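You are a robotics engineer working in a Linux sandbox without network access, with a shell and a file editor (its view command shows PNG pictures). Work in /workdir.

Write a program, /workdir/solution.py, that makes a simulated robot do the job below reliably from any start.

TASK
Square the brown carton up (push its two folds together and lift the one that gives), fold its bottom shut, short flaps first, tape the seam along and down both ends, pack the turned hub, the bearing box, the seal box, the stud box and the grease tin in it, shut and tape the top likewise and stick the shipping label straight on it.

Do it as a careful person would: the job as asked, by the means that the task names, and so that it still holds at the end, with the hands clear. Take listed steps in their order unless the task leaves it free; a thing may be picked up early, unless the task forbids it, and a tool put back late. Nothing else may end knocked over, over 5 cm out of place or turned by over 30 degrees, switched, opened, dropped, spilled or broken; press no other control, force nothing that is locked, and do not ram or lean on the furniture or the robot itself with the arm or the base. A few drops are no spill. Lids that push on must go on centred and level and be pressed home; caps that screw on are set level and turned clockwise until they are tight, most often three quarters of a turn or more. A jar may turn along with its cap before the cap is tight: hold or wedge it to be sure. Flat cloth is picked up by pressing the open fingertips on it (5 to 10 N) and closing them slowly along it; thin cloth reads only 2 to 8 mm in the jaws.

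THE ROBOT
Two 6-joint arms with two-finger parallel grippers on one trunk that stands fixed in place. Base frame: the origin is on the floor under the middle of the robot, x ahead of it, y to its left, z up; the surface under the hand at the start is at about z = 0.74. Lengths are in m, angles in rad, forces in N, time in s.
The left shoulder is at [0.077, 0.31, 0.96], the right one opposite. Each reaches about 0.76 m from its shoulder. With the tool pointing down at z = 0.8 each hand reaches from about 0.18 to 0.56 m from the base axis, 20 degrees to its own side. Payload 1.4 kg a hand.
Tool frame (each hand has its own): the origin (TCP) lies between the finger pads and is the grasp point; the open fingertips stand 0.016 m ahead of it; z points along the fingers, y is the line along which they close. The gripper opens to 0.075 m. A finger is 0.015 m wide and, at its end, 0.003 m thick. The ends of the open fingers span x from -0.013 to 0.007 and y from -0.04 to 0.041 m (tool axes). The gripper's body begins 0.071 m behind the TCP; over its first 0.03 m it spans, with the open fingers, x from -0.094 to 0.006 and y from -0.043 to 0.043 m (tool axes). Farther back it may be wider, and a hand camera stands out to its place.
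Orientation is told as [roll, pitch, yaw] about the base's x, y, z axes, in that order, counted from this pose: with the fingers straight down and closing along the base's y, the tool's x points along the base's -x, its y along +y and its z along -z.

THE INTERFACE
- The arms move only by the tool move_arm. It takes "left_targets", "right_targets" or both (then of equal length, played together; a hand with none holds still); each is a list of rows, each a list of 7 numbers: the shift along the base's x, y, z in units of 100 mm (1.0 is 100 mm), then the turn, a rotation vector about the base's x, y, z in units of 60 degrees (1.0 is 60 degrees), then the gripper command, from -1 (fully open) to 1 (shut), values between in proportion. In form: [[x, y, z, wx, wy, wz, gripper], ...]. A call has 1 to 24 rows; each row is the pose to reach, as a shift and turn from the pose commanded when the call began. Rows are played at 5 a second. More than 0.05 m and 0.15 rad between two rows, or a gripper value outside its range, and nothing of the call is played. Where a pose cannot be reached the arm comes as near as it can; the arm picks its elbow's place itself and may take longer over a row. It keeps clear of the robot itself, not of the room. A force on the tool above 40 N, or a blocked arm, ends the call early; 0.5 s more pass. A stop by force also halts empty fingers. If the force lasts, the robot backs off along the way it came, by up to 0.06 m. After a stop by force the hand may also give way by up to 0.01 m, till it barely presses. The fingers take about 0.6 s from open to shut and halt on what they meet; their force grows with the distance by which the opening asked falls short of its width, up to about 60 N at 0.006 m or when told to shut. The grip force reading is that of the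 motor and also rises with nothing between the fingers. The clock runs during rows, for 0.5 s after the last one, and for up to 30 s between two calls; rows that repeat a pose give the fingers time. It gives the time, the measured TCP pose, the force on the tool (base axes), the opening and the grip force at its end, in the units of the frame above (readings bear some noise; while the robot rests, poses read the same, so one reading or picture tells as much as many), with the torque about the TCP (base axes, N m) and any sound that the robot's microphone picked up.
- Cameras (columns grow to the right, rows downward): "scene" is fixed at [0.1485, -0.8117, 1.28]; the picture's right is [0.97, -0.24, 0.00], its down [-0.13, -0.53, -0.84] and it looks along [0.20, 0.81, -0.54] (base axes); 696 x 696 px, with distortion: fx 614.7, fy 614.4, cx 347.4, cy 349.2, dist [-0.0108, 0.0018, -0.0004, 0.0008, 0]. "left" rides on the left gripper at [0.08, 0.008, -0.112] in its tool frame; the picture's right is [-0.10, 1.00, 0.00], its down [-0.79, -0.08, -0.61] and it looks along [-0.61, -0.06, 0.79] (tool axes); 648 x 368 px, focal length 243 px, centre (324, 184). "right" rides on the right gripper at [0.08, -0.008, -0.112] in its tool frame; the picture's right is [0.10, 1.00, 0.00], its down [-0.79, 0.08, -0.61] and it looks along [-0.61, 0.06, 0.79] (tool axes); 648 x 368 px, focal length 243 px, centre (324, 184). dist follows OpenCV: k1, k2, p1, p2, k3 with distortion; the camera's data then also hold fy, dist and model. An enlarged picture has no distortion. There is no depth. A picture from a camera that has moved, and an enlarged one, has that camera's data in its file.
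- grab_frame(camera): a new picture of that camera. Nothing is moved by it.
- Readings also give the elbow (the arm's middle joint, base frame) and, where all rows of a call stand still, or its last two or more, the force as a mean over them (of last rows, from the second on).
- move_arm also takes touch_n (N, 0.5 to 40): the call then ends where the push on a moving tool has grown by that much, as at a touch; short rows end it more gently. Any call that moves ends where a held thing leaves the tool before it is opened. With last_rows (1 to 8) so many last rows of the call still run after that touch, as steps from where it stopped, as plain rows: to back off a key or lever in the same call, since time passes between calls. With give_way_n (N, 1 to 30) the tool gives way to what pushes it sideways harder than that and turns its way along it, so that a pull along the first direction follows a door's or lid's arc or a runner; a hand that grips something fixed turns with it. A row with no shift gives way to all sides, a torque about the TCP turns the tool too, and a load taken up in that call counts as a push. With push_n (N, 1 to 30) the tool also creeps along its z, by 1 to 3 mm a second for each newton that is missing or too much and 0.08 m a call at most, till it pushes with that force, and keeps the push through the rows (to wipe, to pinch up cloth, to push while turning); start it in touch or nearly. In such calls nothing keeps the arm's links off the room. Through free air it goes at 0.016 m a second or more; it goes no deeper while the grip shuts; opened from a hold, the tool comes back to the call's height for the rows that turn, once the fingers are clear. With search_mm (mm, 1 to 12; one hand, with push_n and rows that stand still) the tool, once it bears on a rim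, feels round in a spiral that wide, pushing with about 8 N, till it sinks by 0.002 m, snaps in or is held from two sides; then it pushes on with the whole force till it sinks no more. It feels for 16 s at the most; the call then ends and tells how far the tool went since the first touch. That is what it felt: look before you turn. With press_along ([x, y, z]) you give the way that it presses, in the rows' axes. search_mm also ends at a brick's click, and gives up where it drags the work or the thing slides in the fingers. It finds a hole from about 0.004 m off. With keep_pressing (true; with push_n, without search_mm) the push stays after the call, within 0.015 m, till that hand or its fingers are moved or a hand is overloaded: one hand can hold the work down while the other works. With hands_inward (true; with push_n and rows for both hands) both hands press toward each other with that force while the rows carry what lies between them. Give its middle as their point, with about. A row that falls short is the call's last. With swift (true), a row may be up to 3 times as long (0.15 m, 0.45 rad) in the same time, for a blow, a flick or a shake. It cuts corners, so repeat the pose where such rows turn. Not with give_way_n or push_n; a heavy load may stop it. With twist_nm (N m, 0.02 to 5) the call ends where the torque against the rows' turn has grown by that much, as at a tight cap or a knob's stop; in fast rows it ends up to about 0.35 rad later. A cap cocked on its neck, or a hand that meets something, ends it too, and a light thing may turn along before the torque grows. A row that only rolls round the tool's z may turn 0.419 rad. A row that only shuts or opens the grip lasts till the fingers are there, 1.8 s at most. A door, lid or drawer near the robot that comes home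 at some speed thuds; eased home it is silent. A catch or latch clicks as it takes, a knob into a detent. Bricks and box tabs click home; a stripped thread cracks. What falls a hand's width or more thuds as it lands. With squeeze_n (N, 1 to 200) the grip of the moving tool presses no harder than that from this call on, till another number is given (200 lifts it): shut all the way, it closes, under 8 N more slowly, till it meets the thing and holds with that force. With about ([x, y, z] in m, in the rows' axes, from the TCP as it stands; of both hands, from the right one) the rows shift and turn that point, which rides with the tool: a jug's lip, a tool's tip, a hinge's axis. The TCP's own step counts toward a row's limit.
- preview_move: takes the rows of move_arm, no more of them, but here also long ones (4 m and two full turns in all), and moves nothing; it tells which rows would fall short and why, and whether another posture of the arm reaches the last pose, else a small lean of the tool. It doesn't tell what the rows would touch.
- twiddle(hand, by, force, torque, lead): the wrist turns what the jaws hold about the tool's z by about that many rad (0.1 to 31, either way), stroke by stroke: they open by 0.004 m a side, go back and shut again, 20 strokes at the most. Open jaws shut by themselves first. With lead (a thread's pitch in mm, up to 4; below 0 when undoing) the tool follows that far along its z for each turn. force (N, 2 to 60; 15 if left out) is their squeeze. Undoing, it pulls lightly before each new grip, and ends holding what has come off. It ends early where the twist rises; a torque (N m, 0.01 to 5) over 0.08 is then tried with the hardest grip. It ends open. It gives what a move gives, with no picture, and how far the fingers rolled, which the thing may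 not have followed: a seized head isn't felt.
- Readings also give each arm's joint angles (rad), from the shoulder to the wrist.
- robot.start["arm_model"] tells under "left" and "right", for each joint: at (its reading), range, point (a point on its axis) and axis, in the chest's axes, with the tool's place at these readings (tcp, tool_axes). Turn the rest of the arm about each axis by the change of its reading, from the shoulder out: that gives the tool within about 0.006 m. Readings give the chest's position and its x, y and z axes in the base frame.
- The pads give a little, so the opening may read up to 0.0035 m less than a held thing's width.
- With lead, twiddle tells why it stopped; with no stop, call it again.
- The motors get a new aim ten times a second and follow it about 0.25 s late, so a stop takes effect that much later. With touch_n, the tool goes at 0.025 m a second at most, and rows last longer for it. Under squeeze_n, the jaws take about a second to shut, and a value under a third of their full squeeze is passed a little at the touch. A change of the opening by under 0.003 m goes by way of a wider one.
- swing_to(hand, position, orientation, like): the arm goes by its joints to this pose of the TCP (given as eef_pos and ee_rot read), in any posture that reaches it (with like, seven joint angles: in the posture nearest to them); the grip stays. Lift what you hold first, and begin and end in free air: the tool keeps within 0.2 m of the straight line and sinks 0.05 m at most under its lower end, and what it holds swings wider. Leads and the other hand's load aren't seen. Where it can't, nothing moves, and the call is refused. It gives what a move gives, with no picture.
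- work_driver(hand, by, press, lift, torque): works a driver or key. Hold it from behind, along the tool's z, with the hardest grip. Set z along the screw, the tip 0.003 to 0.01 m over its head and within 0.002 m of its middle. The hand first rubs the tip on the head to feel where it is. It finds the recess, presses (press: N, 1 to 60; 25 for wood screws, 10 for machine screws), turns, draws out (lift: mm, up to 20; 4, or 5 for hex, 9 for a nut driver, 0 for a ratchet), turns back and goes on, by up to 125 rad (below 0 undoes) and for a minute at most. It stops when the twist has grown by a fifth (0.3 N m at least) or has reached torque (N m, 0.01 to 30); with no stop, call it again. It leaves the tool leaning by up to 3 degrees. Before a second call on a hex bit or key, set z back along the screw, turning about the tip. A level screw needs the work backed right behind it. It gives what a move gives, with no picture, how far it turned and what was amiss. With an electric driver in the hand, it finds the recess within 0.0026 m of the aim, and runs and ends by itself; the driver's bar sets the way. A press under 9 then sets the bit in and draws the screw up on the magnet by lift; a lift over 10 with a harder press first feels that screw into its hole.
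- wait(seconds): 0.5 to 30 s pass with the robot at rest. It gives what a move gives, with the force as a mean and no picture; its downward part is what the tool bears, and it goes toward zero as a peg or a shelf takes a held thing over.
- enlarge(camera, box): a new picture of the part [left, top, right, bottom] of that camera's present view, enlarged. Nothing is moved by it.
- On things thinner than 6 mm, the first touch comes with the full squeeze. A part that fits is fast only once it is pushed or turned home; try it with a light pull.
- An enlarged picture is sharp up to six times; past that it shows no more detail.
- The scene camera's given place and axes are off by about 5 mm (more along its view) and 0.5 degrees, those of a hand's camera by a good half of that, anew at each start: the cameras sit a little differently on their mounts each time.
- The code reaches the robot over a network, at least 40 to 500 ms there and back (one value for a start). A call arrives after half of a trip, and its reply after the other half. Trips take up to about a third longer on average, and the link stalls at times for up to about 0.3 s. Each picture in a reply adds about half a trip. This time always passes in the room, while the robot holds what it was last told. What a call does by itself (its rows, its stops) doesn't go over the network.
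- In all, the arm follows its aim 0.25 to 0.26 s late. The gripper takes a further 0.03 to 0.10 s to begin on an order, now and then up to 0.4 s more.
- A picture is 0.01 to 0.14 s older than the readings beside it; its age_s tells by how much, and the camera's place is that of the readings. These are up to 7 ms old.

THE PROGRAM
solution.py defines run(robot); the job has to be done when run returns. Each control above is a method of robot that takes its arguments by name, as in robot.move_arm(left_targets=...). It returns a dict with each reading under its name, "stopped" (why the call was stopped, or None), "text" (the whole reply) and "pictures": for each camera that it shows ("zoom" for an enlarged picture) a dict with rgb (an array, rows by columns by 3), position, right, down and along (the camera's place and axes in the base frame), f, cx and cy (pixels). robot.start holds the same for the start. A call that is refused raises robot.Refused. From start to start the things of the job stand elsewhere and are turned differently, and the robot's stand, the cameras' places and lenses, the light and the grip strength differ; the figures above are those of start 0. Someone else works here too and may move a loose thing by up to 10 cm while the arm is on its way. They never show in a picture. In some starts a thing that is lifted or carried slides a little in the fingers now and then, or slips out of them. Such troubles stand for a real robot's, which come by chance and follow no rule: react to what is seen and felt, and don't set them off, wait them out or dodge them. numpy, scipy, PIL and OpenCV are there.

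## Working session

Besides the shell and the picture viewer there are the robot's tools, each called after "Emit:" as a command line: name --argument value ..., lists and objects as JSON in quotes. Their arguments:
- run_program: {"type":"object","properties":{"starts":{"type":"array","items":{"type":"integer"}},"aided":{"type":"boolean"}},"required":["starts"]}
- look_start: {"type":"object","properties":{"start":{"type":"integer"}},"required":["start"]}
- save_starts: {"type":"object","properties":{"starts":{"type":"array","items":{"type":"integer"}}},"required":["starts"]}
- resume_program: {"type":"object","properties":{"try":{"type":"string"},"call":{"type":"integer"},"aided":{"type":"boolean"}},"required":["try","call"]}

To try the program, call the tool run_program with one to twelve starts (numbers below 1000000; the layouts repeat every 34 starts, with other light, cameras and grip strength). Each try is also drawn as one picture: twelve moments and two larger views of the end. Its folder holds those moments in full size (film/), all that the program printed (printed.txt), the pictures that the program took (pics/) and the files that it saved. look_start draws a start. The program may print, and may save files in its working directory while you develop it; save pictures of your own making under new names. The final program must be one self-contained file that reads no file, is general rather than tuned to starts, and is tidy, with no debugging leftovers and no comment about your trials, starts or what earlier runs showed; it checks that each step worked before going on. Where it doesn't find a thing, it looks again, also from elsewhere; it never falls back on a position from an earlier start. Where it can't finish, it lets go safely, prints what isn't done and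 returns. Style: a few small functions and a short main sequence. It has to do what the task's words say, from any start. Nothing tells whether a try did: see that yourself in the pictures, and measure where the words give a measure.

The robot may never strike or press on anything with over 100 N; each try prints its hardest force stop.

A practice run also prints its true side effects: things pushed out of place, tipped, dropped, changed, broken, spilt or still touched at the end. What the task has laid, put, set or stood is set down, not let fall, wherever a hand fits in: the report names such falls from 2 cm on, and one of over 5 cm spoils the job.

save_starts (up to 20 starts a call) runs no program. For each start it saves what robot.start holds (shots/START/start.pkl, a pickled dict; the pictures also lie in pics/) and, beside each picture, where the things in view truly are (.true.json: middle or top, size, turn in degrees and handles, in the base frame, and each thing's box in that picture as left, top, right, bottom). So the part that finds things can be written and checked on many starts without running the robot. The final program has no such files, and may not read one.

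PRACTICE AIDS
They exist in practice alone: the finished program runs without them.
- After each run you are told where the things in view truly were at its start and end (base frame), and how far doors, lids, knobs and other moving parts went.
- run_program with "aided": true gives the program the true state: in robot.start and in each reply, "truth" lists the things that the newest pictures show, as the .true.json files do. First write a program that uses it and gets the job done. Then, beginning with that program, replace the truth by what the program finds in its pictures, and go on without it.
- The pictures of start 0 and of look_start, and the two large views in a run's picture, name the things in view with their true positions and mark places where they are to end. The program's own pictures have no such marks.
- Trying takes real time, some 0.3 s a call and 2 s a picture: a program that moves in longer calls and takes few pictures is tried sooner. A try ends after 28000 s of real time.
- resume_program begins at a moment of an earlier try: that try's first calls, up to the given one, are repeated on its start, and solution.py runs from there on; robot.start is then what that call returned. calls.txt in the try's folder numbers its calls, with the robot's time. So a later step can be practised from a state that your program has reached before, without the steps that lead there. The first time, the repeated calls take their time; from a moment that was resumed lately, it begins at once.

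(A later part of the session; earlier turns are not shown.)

```bash
cd /workdir; cat dev/truth.py dev/box.py dev/tape.py dev/e.py
```

```text
# ---- aided stand-ins for the eyes (development only) ----
EDGES=[.216,.21,.33,.296,.288,.316,.32,.296,.308,.224,.288,.288,.28,.236,.22,.308,.22,.32,.30,.224,.32,.24,.316,.264,.316,.32,.268,.26,.32,.316,.32,.296,.288,.264]
def wrap(d,about,period): return (d-about+period/2)%period-period/2+about
def seen(rig,name):
    for c in ('scene','left','right'):
        t=things(rig,c)
        if name in t: return t
    return {}
def survey(rig):
    rig.edge=EDGES[start_no()%34]
    rig.blocks['table']=Block(vec(rig.edge+.4,0,TABLE-.1),np.eye(3),vec(.4,1,.1))
    rig.blocks['card']=Block(vec(rig.edge+.43,-.2,TABLE+.15),np.eye(3),vec(.1,.3,.15))
    t=things(rig,'scene','left','right')
    l=t['shipping label']; rig.label=Spot(l['centre'],wrap(l['yaw']+90,0,180))
    rig.blocks['feeder']=rig.label.block((.15,.12,.078),.025)
    rig.goods={}
    for k in GOODS:
        if k in t: note_good(rig,k,Spot(t[k]['centre'],t[k]['yaw']))
def note_good(rig,k,spot):
    rig.goods[k]=spot; rig.blocks[k]=spot.block(GOODS[k])
def see_good(rig,arm,k):
    t=things(rig,arm.name)
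    if k not in t: t=seen(rig,k)
    log('good',k,t.get(k))
    if k in t: note_good(rig,k,Spot(t[k]['centre'],t[k]['yaw']))
    return rig.goods[k]
def see_gun(rig):
    t=things(rig,'right').get('red tape gun'); log('gun',t)
    return t and Spot(t['centre'],t['yaw'])
def see_box(rig,state_,guess,tag=''):
    t=seen(rig,'brown carton'); c=t['brown carton']
    log('##',last_pic(),tag or state_,'front',c.get('centre'),'yaw',c.get('yaw'),'tilt',c.get('tilt'),' '.join('%s=%s'%(''.join(w[0] for w in k.split()),v['now']) for k,v in sorted(t.items()) if 'now' in v))
    s=Spot(c['centre'],wrap(c['yaw'],guess.heading,180))
    th=[v['now'] if 'back' not in k else 180-v['now'] for k,v in t.items() if k.endswith('wall')]; sn,co=sincos(th[0] if th else 90)
    if state_=='lying': s=Spot(s(-.0735*co),s.heading)
    if state_=='down': s=Spot(s(-.0735*co,.0735*sn),s.heading)
    if state_=='up':
        sg=np.sign((guess.at-s.at)@s.n); s=Spot(s(0,.0735*sg),s.heading)
    log('   box',s.at[:2],s.heading,'off',((s.at-guess.at)@guess.R*1000)[:2].round(),round(s.heading-guess.heading))
    rig.box=s; rig.blocks['carton']=carton_block(s,state_)
    return s
def shot(rig,tag,p,size=.45):
    log('shot',last_pic(),tag); zoom_at(rig,'scene',Camera(rig.robot.start['pictures']['scene']),p,size)
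def flaps(rig,tag): state(rig,tag)
GOODS = {'turned hub': (0.052, 0.052, 0.03), 'bearing box': (0.052, 0.052, 0.02), 'seal box': (0.052, 0.052, 0.022),
         'stud box': (0.07, 0.042, 0.028), 'grease tin': (0.05, 0.05, 0.026)}
LONG, WIDE, HIGH, FLAP = 0.21, 0.15, 0.091, 0.075
MIDDLE = {'lying': 0.075, 'down': 0.1205, 'up': 0.0495}


def carton_block(spot, stance):
    if stance == 'flat':
        return spot.block((0.36, 0.242, 0.014), 0.075)
    if stance == 'lying':
        return spot.block((LONG + 0.02, 0.242, WIDE))
    return spot.block((LONG + 0.01, WIDE + 0.01, MIDDLE[stance] + 0.1205))


def park(rig, *arms):
    rig.travel({arm: Aim(arm.shoulder + (0.3, 0.2 * arm.shoulder[1], 0.06), facing(0, 20), OPEN) for arm in arms})


def drag_flat(rig, flat, goal):
    """Slide the flat carton under two fingertips."""
    L, R = rig.arms
    holds = {L: (-0.06, facing(-50, 35)), R: (0.17, facing(15, 25))}
    pull = lambda u: 2.5 * unit(goal(u) - flat(u))
    aims = lambda spot, z, press=0, drag=0: {
        arm: Aim(spot(u, 0, z), faced, SHUT, drag * pull(u) - press * Z) for arm, (u, faced) in holds.items()}
    both = lambda steps, **how: rig.follow({arm: [step[arm] for step in steps] for arm in holds}, **how)
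    rig.travel(aims(flat, 0.06))
    both([aims(flat, 0.03)])
    rig.settle(L, R)
    both([aims(flat, 0.013), aims(flat, 0.013, 6)], speed=0.06, hold=1)
    both([aims(flat.toward(goal, s), 0.013, 6, 1) for s in np.linspace(0, 1, 6)], speed=0.07, hold=1)
    both([aims(goal, 0.013, 6), aims(goal, 0.016), aims(goal, 0.07)], speed=0.1)


def square(rig, flat):
    """Pin the front flap's lip with the left hand; the right pushes the right fold in, up and over."""
    L, R = rig.arms
    a, n = flat.a, flat.n
    pinning = turn(a, 10) @ facing(flat.heading, 12)
    top, hold = flat(-0.03, -0.095), flat(0.225, -0.02)
    rig.travel({L: Aim(top + 0.06 * Z, pinning, SHUT), R: Aim(hold + 0.06 * Z, facing(flat.heading + 175, 35, -90), SHUT)})
    rig.follow({L: [Aim(top + 0.028 * Z)], R: [Aim(hold + 0.028 * Z)]}, speed=0.1)
    rig.settle(L, R)
    rig.follow({L: [Aim(top + 0.01 * Z, push=-2 * Z)], R: [Aim(hold + 0.009 * Z, push=-2 * Z)]}, speed=0.03, hold=1)
    lip, floor = flat(-0.03, -0.135, L.at[2] - TABLE - 0.004), R.at[2] - 0.008
    rig.follow({L: [Aim(top + 0.025 * Z), Aim(lip + 0.02 * Z), Aim(lip)], R: [Aim(push=-8 * Z)] * 3}, speed=0.05)
    rig.settle(L, within=0.001)
    edge = lip + 0.016 * n
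    rig.go(L, edge, push=2.5 * n, speed=0.03, hold=1)
    rig.go(L, edge - 0.002 * Z, push=2.5 * n - 13 * Z, speed=0.03, spin=0.15)
    rig.go(L, L.at, push=-13 * Z)
    shot(rig, 'lip', edge, .1)  # DEV
    rig.shift(R, 0.02 * Z)
    flat = see_box(rig, 'flat', flat)
    a, n, fold = flat.a, flat.n, flat(0.275, -0.025, floor - TABLE)
    rig.go(R, fold + 0.025 * Z)
    rig.go(R, fold, push=-Z, speed=0.04)
    rig.go(R, fold - 0.024 * a, push=-2 * a - Z, speed=0.04, hold=1)
    hinge = R.at - 0.148 * a
    arc = lambda angle, r: hinge + r * (sincos(angle)[0] * Z + sincos(angle)[1] * a)
    rig.follow({R: [Aim(arc(angle, 0.148), push=Z - 2 * a) for angle in range(5, 61, 5)]}, speed=0.08)
    rig.follow({R: [Aim(arc(angle, 0.135), push=-2 * a) for angle in range(70, 141, 10)]}, speed=0.1, hold=1)
    rig.robot.wait(seconds=5)
    rig.follow({R: [Aim(arc(angle, 0.135)) for angle in range(130, 69, -10)] + [Aim(arc(60, 0.15))]}, speed=0.08)
    rig.follow({L: [Aim(L.at + 0.01 * Z), Aim(L.at + 0.04 * Z - 0.04 * n)],
                R: [Aim(arc(60, 0.16)), Aim(arc(60, 0.2))]}, speed=0.1)
    return see_box(rig, 'lying', flat)


def carry(rig, box, stance, goal, ending, roll=0, above=0.0, force=4.0):
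    """Clamp the end walls, lift the carton, roll it about its length and set it down at the goal.

    The left hand's two fingertips turn the carton; the right hand's tip is the pivot."""
    L, R = rig.arms
    best_spin = roll / 2 if abs(roll) > 90 else roll
    low, high = MIDDLE[stance] + above, MIDDLE[ending] + above * sincos(roll)[1]

    def place(share):
        spot = box.toward(goal, np.clip(1.5 * share - 0.25, 0, 1))
        turned = roll * np.clip(1.25 * share - 0.125, 0, 1)
        swept = abs(roll) / 90 * 0.022 * np.sin(np.pi * share) + (0.012 + abs(roll) / 9000) * (0 < share < 1)
        return spot, turned, low + (high - low) * share + swept

    def aim(arm, style, share, away=0.0, press=0.0):
        spot, turned, z = place(share)
        if arm is L:
            faced = turn(spot.a, style[1] - turned) @ facing(spot.heading, style[0])
            return Aim(spot(-LONG / 2 - away, 0, z), faced, jaws(0.05), press * spot.a)
        return Aim(spot(LONG / 2 + away, 0, z), facing(*style), SHUT, -press * spot.a)

    shares = np.linspace(0, 1, 9 + abs(roll) // 10)
    marks = [(0, 0.035), (1, 0.035)] + [(share, 0) for share in np.linspace(0, 1, 7)]
    near = [rig.others('carton') + [Block(place(s)[0](0, 0, place(s)[2]), place(s)[0].R, vec(0.098, 0.14, 0.14))]
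            for s, _ in marks]
    middle = (box.heading + goal.heading) / 2 + 180
    styles = {L: [(lean, spin) for spin in sorted(range(-120, 121, 10), key=lambda v: abs(v - best_spin)) for lean in (65, 75, 55, 88)],
              R: [(middle - off, lean, spin) for off in (0, 15, 30, 45, 60) for lean in (60, 50, 70)
                  for spin in (0, -45, 45, -90, 90)]}
    style = {}
    for arm in rig.arms:
        style[arm], ease = rig.easiest(((s, arm, [aim(arm, s, *m) for m in marks], near) for s in styles[arm]))
        log('carry', arm.name, style[arm], '%.2f' % ease)  # DEV
    both = lambda steps, **how: rig.follow({arm: [aim(arm, style[arm], *s) for s in steps] for arm in rig.arms}, **how)
    rig.travel({arm: aim(arm, style[arm], 0, 0.035) for arm in rig.arms})
    both([(0, 0.02)])
    rig.settle(L, R)
    both([(0, 0.002), (0, 0, force)], speed=0.04, hold=1)
    shot(rig, 'clamp', box(0, 0, .1))  # DEV
    both([(share, 0, force) for share in shares[1:len(shares) // 2]], speed=0.1, spin=0.5)
    shot(rig, 'mid', box(0, 0, .1))  # DEV
    both([(share, 0, force) for share in shares[len(shares) // 2:]], speed=0.1, spin=0.5, hold=1)
    shot(rig, 'down', goal(0, 0, .1))  # DEV
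    both([(1, 0.002), (1, 0.035)], speed=0.05)
    return see_box(rig, ending, goal)


def fold_pair(rig, box, stance, short, upto):
    """Fold two opposite flaps inward together, so that the pushes cancel."""
    L, R = rig.arms
    rim = box(0, 0, MIDDLE[stance] + HIGH / 2 + (0 if short else 0.003))
    axis, half = (box.a, 0.107) if short else (-box.n, 0.078)

    def aim(arm, style, angle, press=1.0, up=0.0):
        side = -1 if arm is L else 1
        out, (s, c) = side * axis, sincos(angle)
        aside = 0.008 * box.n if short else side * np.interp(angle, (10, 50, 90), (0, 0.008, 0.025)) * box.a
        push = press * (angle >= 0) * min(0.15 + 0.0035 * angle, 0.35) / 0.06 * (-c * out - s * Z)
        lean = np.interp(angle, (0, 70), (style[1], 30 if short else 42))
        return Aim(rim + aside + half * out + 0.06 * (c * Z - s * out) + up * Z,
                   facing(heading(-out) + style[0], lean, style[2]), SHUT, push)

    near = rig.others('carton') + [box.block((LONG - 0.01, WIDE - 0.01, rim[2] - TABLE - 0.05))]
    offs = {(L, True): (0, 10), (R, True): (0, -10, -20, -30, -40), (L, False): (45, 55, 65), (R, False): (45, 55, 65, 35)}
    style = {}
    for arm in rig.arms:
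        styles = [(off, lean, roll) for off in offs[arm, short] for lean in (55, 45, 35) for roll in (0, -20, 20)]
        ways = ((s, arm, [aim(arm, s, angle) for angle in (-25, 30, 70, upto)], [near] * 4) for s in styles)
        style[arm], ease = rig.easiest(ways, 0.06)
        log('fold', arm.name, style[arm], '%.2f' % ease)  # DEV
    both = lambda steps, **how: rig.follow({arm: [aim(arm, style[arm], *s) for s in steps] for arm in rig.arms}, **how)
    rig.travel({arm: aim(arm, style[arm], -25, 0, 0.05) for arm in rig.arms})
    both([(-25,)], speed=0.12)
    rig.settle(L, R)
    both([(angle,) for angle in range(0, 50, 15)], speed=0.05, spin=0.3)
    flaps(rig, '45')  # DEV
    both([(angle,) for angle in np.linspace(60, upto, 5)], speed=0.06, spin=0.3, hold=1)
    flaps(rig, 'max'); shot(rig, 'folded', rim, .35)  # DEV
    both([(angle, 0) for angle in np.linspace(upto - 20, 30, 4)] + [(20, 0, 0.04)], speed=0.1)
    return see_box(rig, stance, box)


GUN_HEIGHT = 0.028
GUN_BALLS = np.array([(0.037 + 0.03 * c, 0.0085 + 0.03 * s, 0, 0.03) for s, c in map(sincos, range(0, 360, 45))]
                     + [(0.1415, -0.0505, z, 0.014) for z in (-0.014, 0.014)] + [(0.115, -0.025, 0, 0.027)]
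                     + [(u, -0.017, 0, 0.018) for u in (-0.138, -0.11, -0.08, -0.05)])
ROLLER, GUN_MASS = vec(0.1415, -0.0505, 0), vec(0.03, 0, 0)
PLAIN = (vec(-0.045, -0.017, 0), facing(0, 30))
REVERSED = (vec(-0.057, -0.017, 0), facing(0, 15, 180))


def note_gun(rig, gun):
    rig.blocks['roll'] = gun.block((0.17, 0.125, 0.06), 0.068)
    rig.blocks['handle'] = gun.block((0.14, 0.024, 0.046), -0.085, -0.017)


def grasp_aim(gun, grasp, up=0.0, grip=OPEN):
    return Aim(gun(*grasp[0][:2], GUN_HEIGHT + up), gun.R @ grasp[1], grip)


def take_gun(rig, gun, grasp):
    """Grip the lying gun by its handle and lift it; from then on the right arm's aims place the roller."""
    R, (point, faced) = rig.right, grasp
    R.work_with(np.zeros(3))
    rig.travel({R: grasp_aim(gun, grasp, 0.08)})
    rig.settle(R)
    gun = see_gun(rig) or gun
    rig.follow({R: [grasp_aim(gun, grasp, 0.03), grasp_aim(gun, grasp)]}, speed=0.1)
    rig.settle(R)
    rig.go(R, grip=SHUT, hold=3)
    local = lambda p: (p - point) @ faced
    R.work_with(local(ROLLER), (4.2, local(GUN_MASS)), np.c_[local(GUN_BALLS[:, :3]), GUN_BALLS[:, 3]])
    del rig.blocks['roll'], rig.blocks['handle']
    rig.shift(R, 0.07 * Z, speed=0.1)
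    see_gun(rig)  # DEV
    return gun


def lay_gun(rig, gun, grasp):
    """Set the gun down flat and let go."""
    R = rig.right
    lying = lambda up: Aim(gun(*ROLLER[:2], GUN_HEIGHT + up), gun.R @ grasp[1])
    rig.travel({R: lying(0.07)})
    rig.follow({R: [lying(0.015)]}, speed=0.1)
    rig.settle(R)
    rig.follow({R: [lying(0.0)]}, speed=0.05)
    R.work_with(np.zeros(3))
    rig.go(R, speed=0.05, spin=0.2)
    rig.go(R, grip=OPEN, hold=2)
    rig.shift(R, 0.08 * Z)
    R.work_with(FINGERTIP)
    gun = see_gun(rig) or gun
    note_gun(rig, gun)
    return gun


def turn_gun(rig, gun):
    """Lay the gun so that the right hand can take it with its camera toward the head."""
    R = rig.right
    gun = take_gun(rig, gun, PLAIN)
    rests = [Spot(gun.at + (dx, dy, 0), yaw) for dx, dy in ((0, 0), (-0.03, -0.03), (-0.06, 0), (-0.06, -0.06), (-0.09, -0.03))
             for yaw in (50, 60, 40, 70) if gun.at[0] + dx > rig.edge + 0.09]
    holding = R.tip, R.load, R.held
    R.work_with(np.zeros(3))
    things = rig.others('table')
    free = lambda rest: gap(np.c_[rest(0, 0, GUN_HEIGHT) + GUN_BALLS[:, :3] @ rest.R.T, GUN_BALLS[:, 3]], things)
    ease = lambda rest: min(0.15, 5 * free(rest), *(rig.ease(R, grasp_aim(rest, grasp, up), things)
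                                                  for grasp in (PLAIN, REVERSED) for up in (0, 0.08)))
    rest = max(rests, key=ease)
    log('gun rest', rest.at, rest.heading, ease(rest))  # DEV
    R.work_with(*holding)
    return lay_gun(rig, rest, PLAIN)


def taping(box, height, u, z, dip, push=np.zeros(3)):
    """The aim for the roller at u along the seam and z over the top, the gun's head dipped by so many degrees."""
    return Aim(box(u, 0, height + z), box.R @ turn(Y, dip) @ turn(X, 90) @ REVERSED[1], SHUT, push)


def steadying(box, height, up=0.0, press=0.0):
    """The aim for the left hand on the far long flap, out of the gun's way."""
    return Aim(box(0.0, 0.056, height + up), facing(box.heading - 42, 66), SHUT, -press * Z)


def tape(rig, box, stance):
    """Hold the long flaps down and run the roller up one end, along the seam and down the other end."""
    L, R = rig.arms
    height, end = MIDDLE[stance] + HIGH / 2 + 0.004, LONG / 2
    roller = lambda *pose: taping(box, height, *pose)
    a = box.a
    astride = lambda up, press=0: Aim(box(-0.06, 0, height + up), facing(box.heading, 50), jaws(0.06), -press * Z)
    rig.travel({L: astride(0.08), R: roller(end + 0.06, -0.035, 90)})
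    rig.settle(L, R)
    rig.follow({L: [astride(0.05), astride(0.0, 14)]}, speed=0.05, hold=1)
    box = see_box(rig, stance, box)
    a = box.a
    rig.follow({R: [roller(end + 0.024, -0.047, 90)]}, speed=0.06)
    rig.settle(R)
    rig.follow({R: [roller(end + 0.012, -0.047, 90, -4 * a)]}, speed=0.04, hold=2)
    shot(rig, 'start wall', box(end, 0, height), .2)  # DEV
    corner = lambda angle, dip, press: roller(end + 0.012 * sincos(angle)[1], 0.012 * sincos(angle)[0], dip,
                                              -press * (sincos(angle)[1] * a + sincos(angle)[0] * Z))
    rig.follow({R: [roller(end + 0.012, -0.01, 85, -4 * a), corner(0, 80, 3), corner(45, 70, 3.5), corner(90, 60, 4),
                    roller(0.02, 0.012, 55, -5 * Z)]}, speed=0.04, spin=0.3)
    flaps(rig, 'half'); shot(rig, 'half', box(0, 0, height), .35)  # DEV
    rig.follow({L: [astride(0.005), astride(0.03), steadying(box, height, 0.03)._replace(at=box(-0.04, 0.1, height + 0.04)),
                    steadying(box, height, 0.02)]}, speed=0.12)
    rig.follow({R: [roller(-0.04, 0.012, 42, -5 * Z)]}, speed=0.05)
    rig.settle(L)
    rig.follow({L: [steadying(box, height, 0, 12)]}, speed=0.05)
    flaps(rig, 'steady'); shot(rig, 'steady', box(0, 0, height), .35)  # DEV
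    rig.follow({R: [roller(-end + 0.012, 0.012, 32, -4 * Z), roller(-end, 0.012, 32, -2.5 * Z),
                    roller(-end - 0.012, 0.008, 32, 0.5 * (a - Z)), roller(-end - 0.017, -0.006, 32)]}, speed=0.04)
    rig.follow({R: [roller(-end - 0.012, -0.008, 32, 3.5 * a)]}, speed=0.04, hold=1)
    rig.follow({R: [roller(-end - 0.012, -0.05, 32, 3.5 * a)]}, speed=0.04, hold=1)
    flaps(rig, 'finish'); shot(rig, 'finish', box(-end, 0, height), .25)  # DEV
    for pose in ((-end - 0.016, -0.05, 50), (-end - 0.03, -0.05, 65), (-end - 0.05, -0.03, 70), (-end - 0.07, 0.0, 70), (-end - 0.07, 0.04, 70)):
        rig.follow({R: [roller(*pose)]}, speed=0.06)
    rig.follow({L: [steadying(box, height, 0.004), steadying(box, height, 0.05)]}, speed=0.1)
    return see_box(rig, stance, box)


def find_gun(rig):
    R=rig.right
    rig.travel({R:Aim(vec(rig.edge+.08,rig.box.at[1]-.38,.93),facing(-25,10),OPEN)})
    gun=see_gun(rig); note_gun(rig,gun); return gun
def run(robot):
    rig=Rig(robot); L,R=rig.arms; survey(rig); k=start_no()//34
    flat=see_box(rig,'flat',Spot((.4,-.2),-90))
    gun=find_gun(rig)
    goal=Spot((max(rig.edge+.14,.39),flat.at[1]),-90)
    drag_flat(rig,flat,goal); flat=see_box(rig,'flat',goal)
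    box=square(rig,flat)
    S=Spot((max(rig.edge+.12,.40),-.2),-50)
    box=carry(rig,box,'lying',Spot(S.at,-75),'down',90)
    box=carry(rig,box,'down',S,'down',0)
    box=fold_pair(rig,box,'down',True,(140,105)[k%2])
    box=fold_pair(rig,box,'down',False,90)
    park(rig,L)
    gun=turn_gun(rig,gun); take_gun(rig,gun,REVERSED)
    box=tape(rig,box,'down')
    park(rig,L); lay_gun(rig,gun,REVERSED)
    shot(rig,'end',S(0,0,.1)); spy(rig,L,box(-.3,.05,.3),box(-.1,0,.15)); rig.look('left')
```

```bash
cd /workdir; cat dev/st.py; cat mk.sh last.sh; ls runs
```

```text
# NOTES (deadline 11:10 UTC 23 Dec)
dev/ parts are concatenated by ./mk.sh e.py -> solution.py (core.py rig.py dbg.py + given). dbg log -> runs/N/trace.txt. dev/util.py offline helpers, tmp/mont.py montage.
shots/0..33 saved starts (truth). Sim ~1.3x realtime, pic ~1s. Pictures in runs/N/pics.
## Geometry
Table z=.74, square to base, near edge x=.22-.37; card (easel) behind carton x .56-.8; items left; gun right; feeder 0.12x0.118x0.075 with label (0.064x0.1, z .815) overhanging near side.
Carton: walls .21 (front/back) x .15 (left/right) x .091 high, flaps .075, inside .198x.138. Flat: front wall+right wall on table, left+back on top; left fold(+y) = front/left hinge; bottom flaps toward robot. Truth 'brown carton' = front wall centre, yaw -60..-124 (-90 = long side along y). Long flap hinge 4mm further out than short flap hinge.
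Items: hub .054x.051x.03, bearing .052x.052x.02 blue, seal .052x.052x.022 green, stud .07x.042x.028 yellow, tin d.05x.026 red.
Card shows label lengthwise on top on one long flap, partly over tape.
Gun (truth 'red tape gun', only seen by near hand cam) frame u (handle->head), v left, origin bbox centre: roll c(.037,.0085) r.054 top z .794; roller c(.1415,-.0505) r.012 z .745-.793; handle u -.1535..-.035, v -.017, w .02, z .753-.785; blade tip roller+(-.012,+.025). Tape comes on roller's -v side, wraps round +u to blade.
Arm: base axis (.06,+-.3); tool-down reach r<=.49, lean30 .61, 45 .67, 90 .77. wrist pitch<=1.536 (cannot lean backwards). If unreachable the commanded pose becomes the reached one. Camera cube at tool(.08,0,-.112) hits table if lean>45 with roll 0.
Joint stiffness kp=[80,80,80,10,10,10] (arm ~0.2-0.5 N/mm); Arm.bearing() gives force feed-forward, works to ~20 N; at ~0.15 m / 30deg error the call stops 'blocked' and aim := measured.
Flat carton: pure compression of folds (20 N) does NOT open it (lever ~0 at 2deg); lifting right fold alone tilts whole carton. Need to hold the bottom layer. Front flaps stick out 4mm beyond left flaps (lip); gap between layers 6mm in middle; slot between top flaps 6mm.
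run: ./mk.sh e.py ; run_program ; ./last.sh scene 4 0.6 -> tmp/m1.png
SQUARING WORKS (runs/012_start7): left shut tip facing(0,30,-90) 7mm over table, advance against flap edge, press 10 N on front-flap lip (z after press ~= table reading if on lip, +8mm if on top); right shut tip facing(45,20) pushes fold 3-4 N and lifts by friction on arc r=.15.
Gun weighs ~4.2 N (sags arm 40 mm), grip at u=-.055 w21.7 holds. start_no() in dbg lets one run_program call run several variants (start+34k = same layout).
def heading(v): return np.degrees(np.arctan2(v[1],v[0]))
def sincos(d): return np.sin(np.radians(d)),np.cos(np.radians(d))
def true_flat(rig):
    c=things(rig)['brown carton']; e2=-turn(Z,c['yaw'])@X
    return vec(*c['centre'][:2],TABLE),np.cross(e2,Z),e2
def true_box(rig,end,*cams):
    t=things(rig,*cams); c=t['brown carton']; a=turn(Z,c['yaw'])@X; a*=-np.sign(a[1]); n=np.cross(Z,a)
    th=[v['now'] if 'back' not in k else 180-v['now'] for k,v in t.items() if k.endswith('wall')]
    th=th[0] if th else 90
    log('box',c['centre'],c['yaw'],th)
    return vec(*c['centre'])+0.0735*(sincos(th)[0]*n+sincos(th)[1]*a)+0.046*Z,a,n,th
def square(rig,dwell):
    L,R=rig.left,rig.right
    o,e1,e2=true_flat(rig); h=heading(e1)
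    RL,RR=facing(h,30,-90),facing(h+85,35,-90)
    lip=o-0.137*e1-0.02*e2; fold=o-0.275*e2-0.02*e1
    rig.travel({L:Aim(lip+0.1*Z,RL,SHUT),R:Aim(fold+0.1*Z,RR,SHUT)})
    rig.follow({L:[Aim(lip+0.02*Z)],R:[Aim(fold+0.02*Z)]},speed=.1); rig.settle(L,R)
    rig.follow({L:[Aim(lip,push=-2*Z)],R:[Aim(fold,push=-2*Z)]},speed=.03,hold=1)
    z0,zr=L.at[2],R.at[2]
    rig.go(R,fold+(zr+0.01-TABLE)*Z)
    lip[2]=z0
    for k in range(3):
        rig.go(L,lip+0.02*Z); rig.go(L,lip+0.004*Z,speed=.03); rig.settle(L,within=.001)
        lip=lip+0.025*e1
        rig.go(L,lip+0.005*Z,speed=.03); lip=vec(*L.at[:2],z0)
        rig.go(L,lip+0.002*Z,push=-13*Z,speed=.03,spin=.15,hold=1)
        if L.at[2]<z0+0.004: break
        lip=lip-0.015*e1; rig.go(L,L.at+0.01*Z)
    state(rig,'press'); o,e1,e2=true_flat(rig)
    fold=o-0.275*e2-0.025*e1; fold[2]=zr
    rig.go(R,fold+0.01*Z); rig.go(R,fold,push=-Z,speed=.04); rig.go(R,fold+0.024*e2,push=2*e2-Z,speed=.04,hold=1)
    hinge=R.at+0.148*e2
    arc=lambda a,r: hinge+r*(sincos(a)[0]*Z-sincos(a)[1]*e2)
    rig.follow({R:[Aim(arc(a,.148),push=2*e2+Z) for a in range(5,61,5)]},speed=.08); state(rig,'60')
    rig.follow({R:[Aim(arc(a,.135),push=2*e2) for a in range(70,141,10)]},speed=.1,hold=1); state(rig,'140'); rig.robot.wait(seconds=dwell)
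    rig.follow({R:[Aim(arc(a,.135)) for a in range(130,69,-10)]+[Aim(arc(60,.15))]},speed=.08)
    rig.follow({L:[Aim(L.at+0.01*Z),Aim(L.at+0.05*Z-0.04*e1)],R:[Aim(arc(60,.16)),Aim(arc(60,.2))]},speed=.1)
    return state(rig,'squared')
def tip_up(rig,end,goal):
    L,R=rig.left,rig.right
    o,e1,e2=true_flat(rig)
    L.work_with(np.zeros(3)); g=o-0.103*e1+0.005*e2+0.149*Z; R0=facing(heading(e1)-50,90,-90)
    rig.go(L,L.at+0.05*Z+0.05*e2)
    rig.travel({L:Aim(g-0.06*e1+.02*e2,turn(e2,20)@R0,jaws(.05)),R:Aim(vec(.36,-.45,.95),facing(0,20))}); rig.settle(L)
    rig.go(L,g,speed=.1)
    pivot=o+0.121*e1; move=goal-(pivot+0.075*e1)
    def pose(a,lift=0,grip=None): return Aim(pivot+turn(e2,a)@(g-pivot)+move*np.clip((a-20)/40,0,1)+lift*Z,turn(e2,np.clip(a,20,62))@R0,grip)
    rig.follow({L:[pose(0,0,jaws(.025)),pose(10),pose(20)]},speed=.1); rig.settle(L); rig.go(L,grip=SHUT,hold=3); view(rig,'pinch',vec(.43,-.15,.87),.45)
    rig.follow({L:[pose(30,.01),pose(40,.015),pose(50,.015),pose(62,.015)]},speed=.15); rig.settle(L); view(rig,'hanging',vec(.43,-.15,.87),.45)
    rig.follow({L:[pose(62),pose(62,0,jaws(.012)),pose(70,0,jaws(.02)),pose(80,0,jaws(.03)),pose(90,0,jaws(.04))]},speed=.05); view(rig,'standing',vec(.43,-.15,.87),.45)
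    rig.shift(L,0.05*Z,speed=.1); L.work_with(FINGERTIP)
def fold(rig,end,r=.05):
    L,R=rig.left,rig.right
    c,a,n,th=true_box(rig,end); d=heading(a); rim=c-0.004*Z
    def arc(out,half,deg,r=r,base=rim): return base+half*out+r*(sincos(deg)[1]*Z-sincos(deg)[0]*out)
    RL,RR=facing(d+5,32),facing(d+168,32)
    both=lambda degs,**k: rig.follow({L:[Aim(arc(-a,.106,x)) for x in degs],R:[Aim(arc(a,.106,x)+.008*n) for x in degs]},**k)
    rig.travel({L:Aim(arc(-a,.15,0,.11),RL,SHUT),R:Aim(arc(a,.17,0,.06)+.01*n,RR,SHUT)})
    both([-30]); rig.settle(L,R); both(range(-20,31,10),speed=.05); state(rig,'short 30')
    both(range(40,71,10),speed=.05); view(rig,'short 70',c,.4)
    both(range(80,151,10),speed=.06); view(rig,'short 150',c,.4); rig.robot.wait(seconds=5)
    both(range(130,29,-20),speed=.08); view(rig,'short free',c,.4)
    c,a,n,th=true_box(rig,end); d=heading(a)
    RL,RR=facing(d+45,50),facing(d+150,45)
    pl=lambda x,r=.055: arc(-n,.076,x,r,c)-.015*a
    pr=lambda x,r=.055: arc(n,.076,x,r,c)+.015*a
    rig.follow({L:[Aim(arc(-a,.15,0,.05)),Aim(pl(-30)-.13*a,RL),Aim(pl(-30))],
                R:[Aim(arc(a,.15,0,.05)),Aim(pr(-30)+.13*a,RR),Aim(pr(-30))]},speed=.12); rig.settle(L,R)
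    view(rig,'long 0',c,.4)
    both=lambda degs,**k: rig.follow({L:[Aim(pl(x)) for x in degs],R:[Aim(pr(x)) for x in degs]},**k)
    both(range(-20,51,10),speed=.06); view(rig,'long 50',c,.4)
    both(range(60,111,10),speed=.06); view(rig,'long 110',c,.4); rig.robot.wait(seconds=8)
    rig.follow({L:[Aim(pl(x)) for x in (70,50,30,10)]+[Aim(pl(10)-.13*a)],R:[Aim(pr(x)) for x in (70,50,30,10)]+[Aim(pr(10)+.13*a)]},speed=.1); view(rig,'long free',c,.4)
#!/bin/bash
# usage: mk.sh part...   (concatenates dev parts into solution.py)
cd /workdir/dev; cat core.py rig.py dbg.py "$@" > ../solution.py; python3 -m py_compile ../solution.py && date
#!/bin/bash
# last.sh [pattern] [cols] [scale]: trace of last run (or of S=<start>, or D=<dir>) + montage of its pictures to tmp/m<S>.png
cd /workdir; d=${D:-$(ls -d runs/*start${S:-*} | tail -1)}; echo $d $(date +%T); cat $d/trace.txt 2>/dev/null | grep -E "${G:-.}" | cut -c1-${W:-200} | tail -${T:-200}; tail -5 $d/printed.txt
[ -n "$1" ] && python3 tmp/mont.py tmp/m${S:-1}.png ${2:-4} ${3:-0.6} $(ls $d/pics/*.png | grep -v /000_ | grep -E "$1" | tail -${N:-99})
exit 0
003_start7
004_start7
005_start7
006_start7
007_start7
008_start7
009_start7
010_start7
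011_start7
012_start41
012_start7
012_start75
013_start7
013_start75
014_start41
014_start7
014_start75
015_start41
015_start7
015_start75
016_start41
016_start7
016_start75
017_start41
017_start7
018_start41
018_start7
019_start41
019_start7
020_start41
021_start7
022_start41
023_start41
024_start41
025_start41
026_start41
027_start41
028_start41
029_start41
029_start7
029_start75
030_start0
030_start25
030_start7
031_start0
031_start59
031_start7
```

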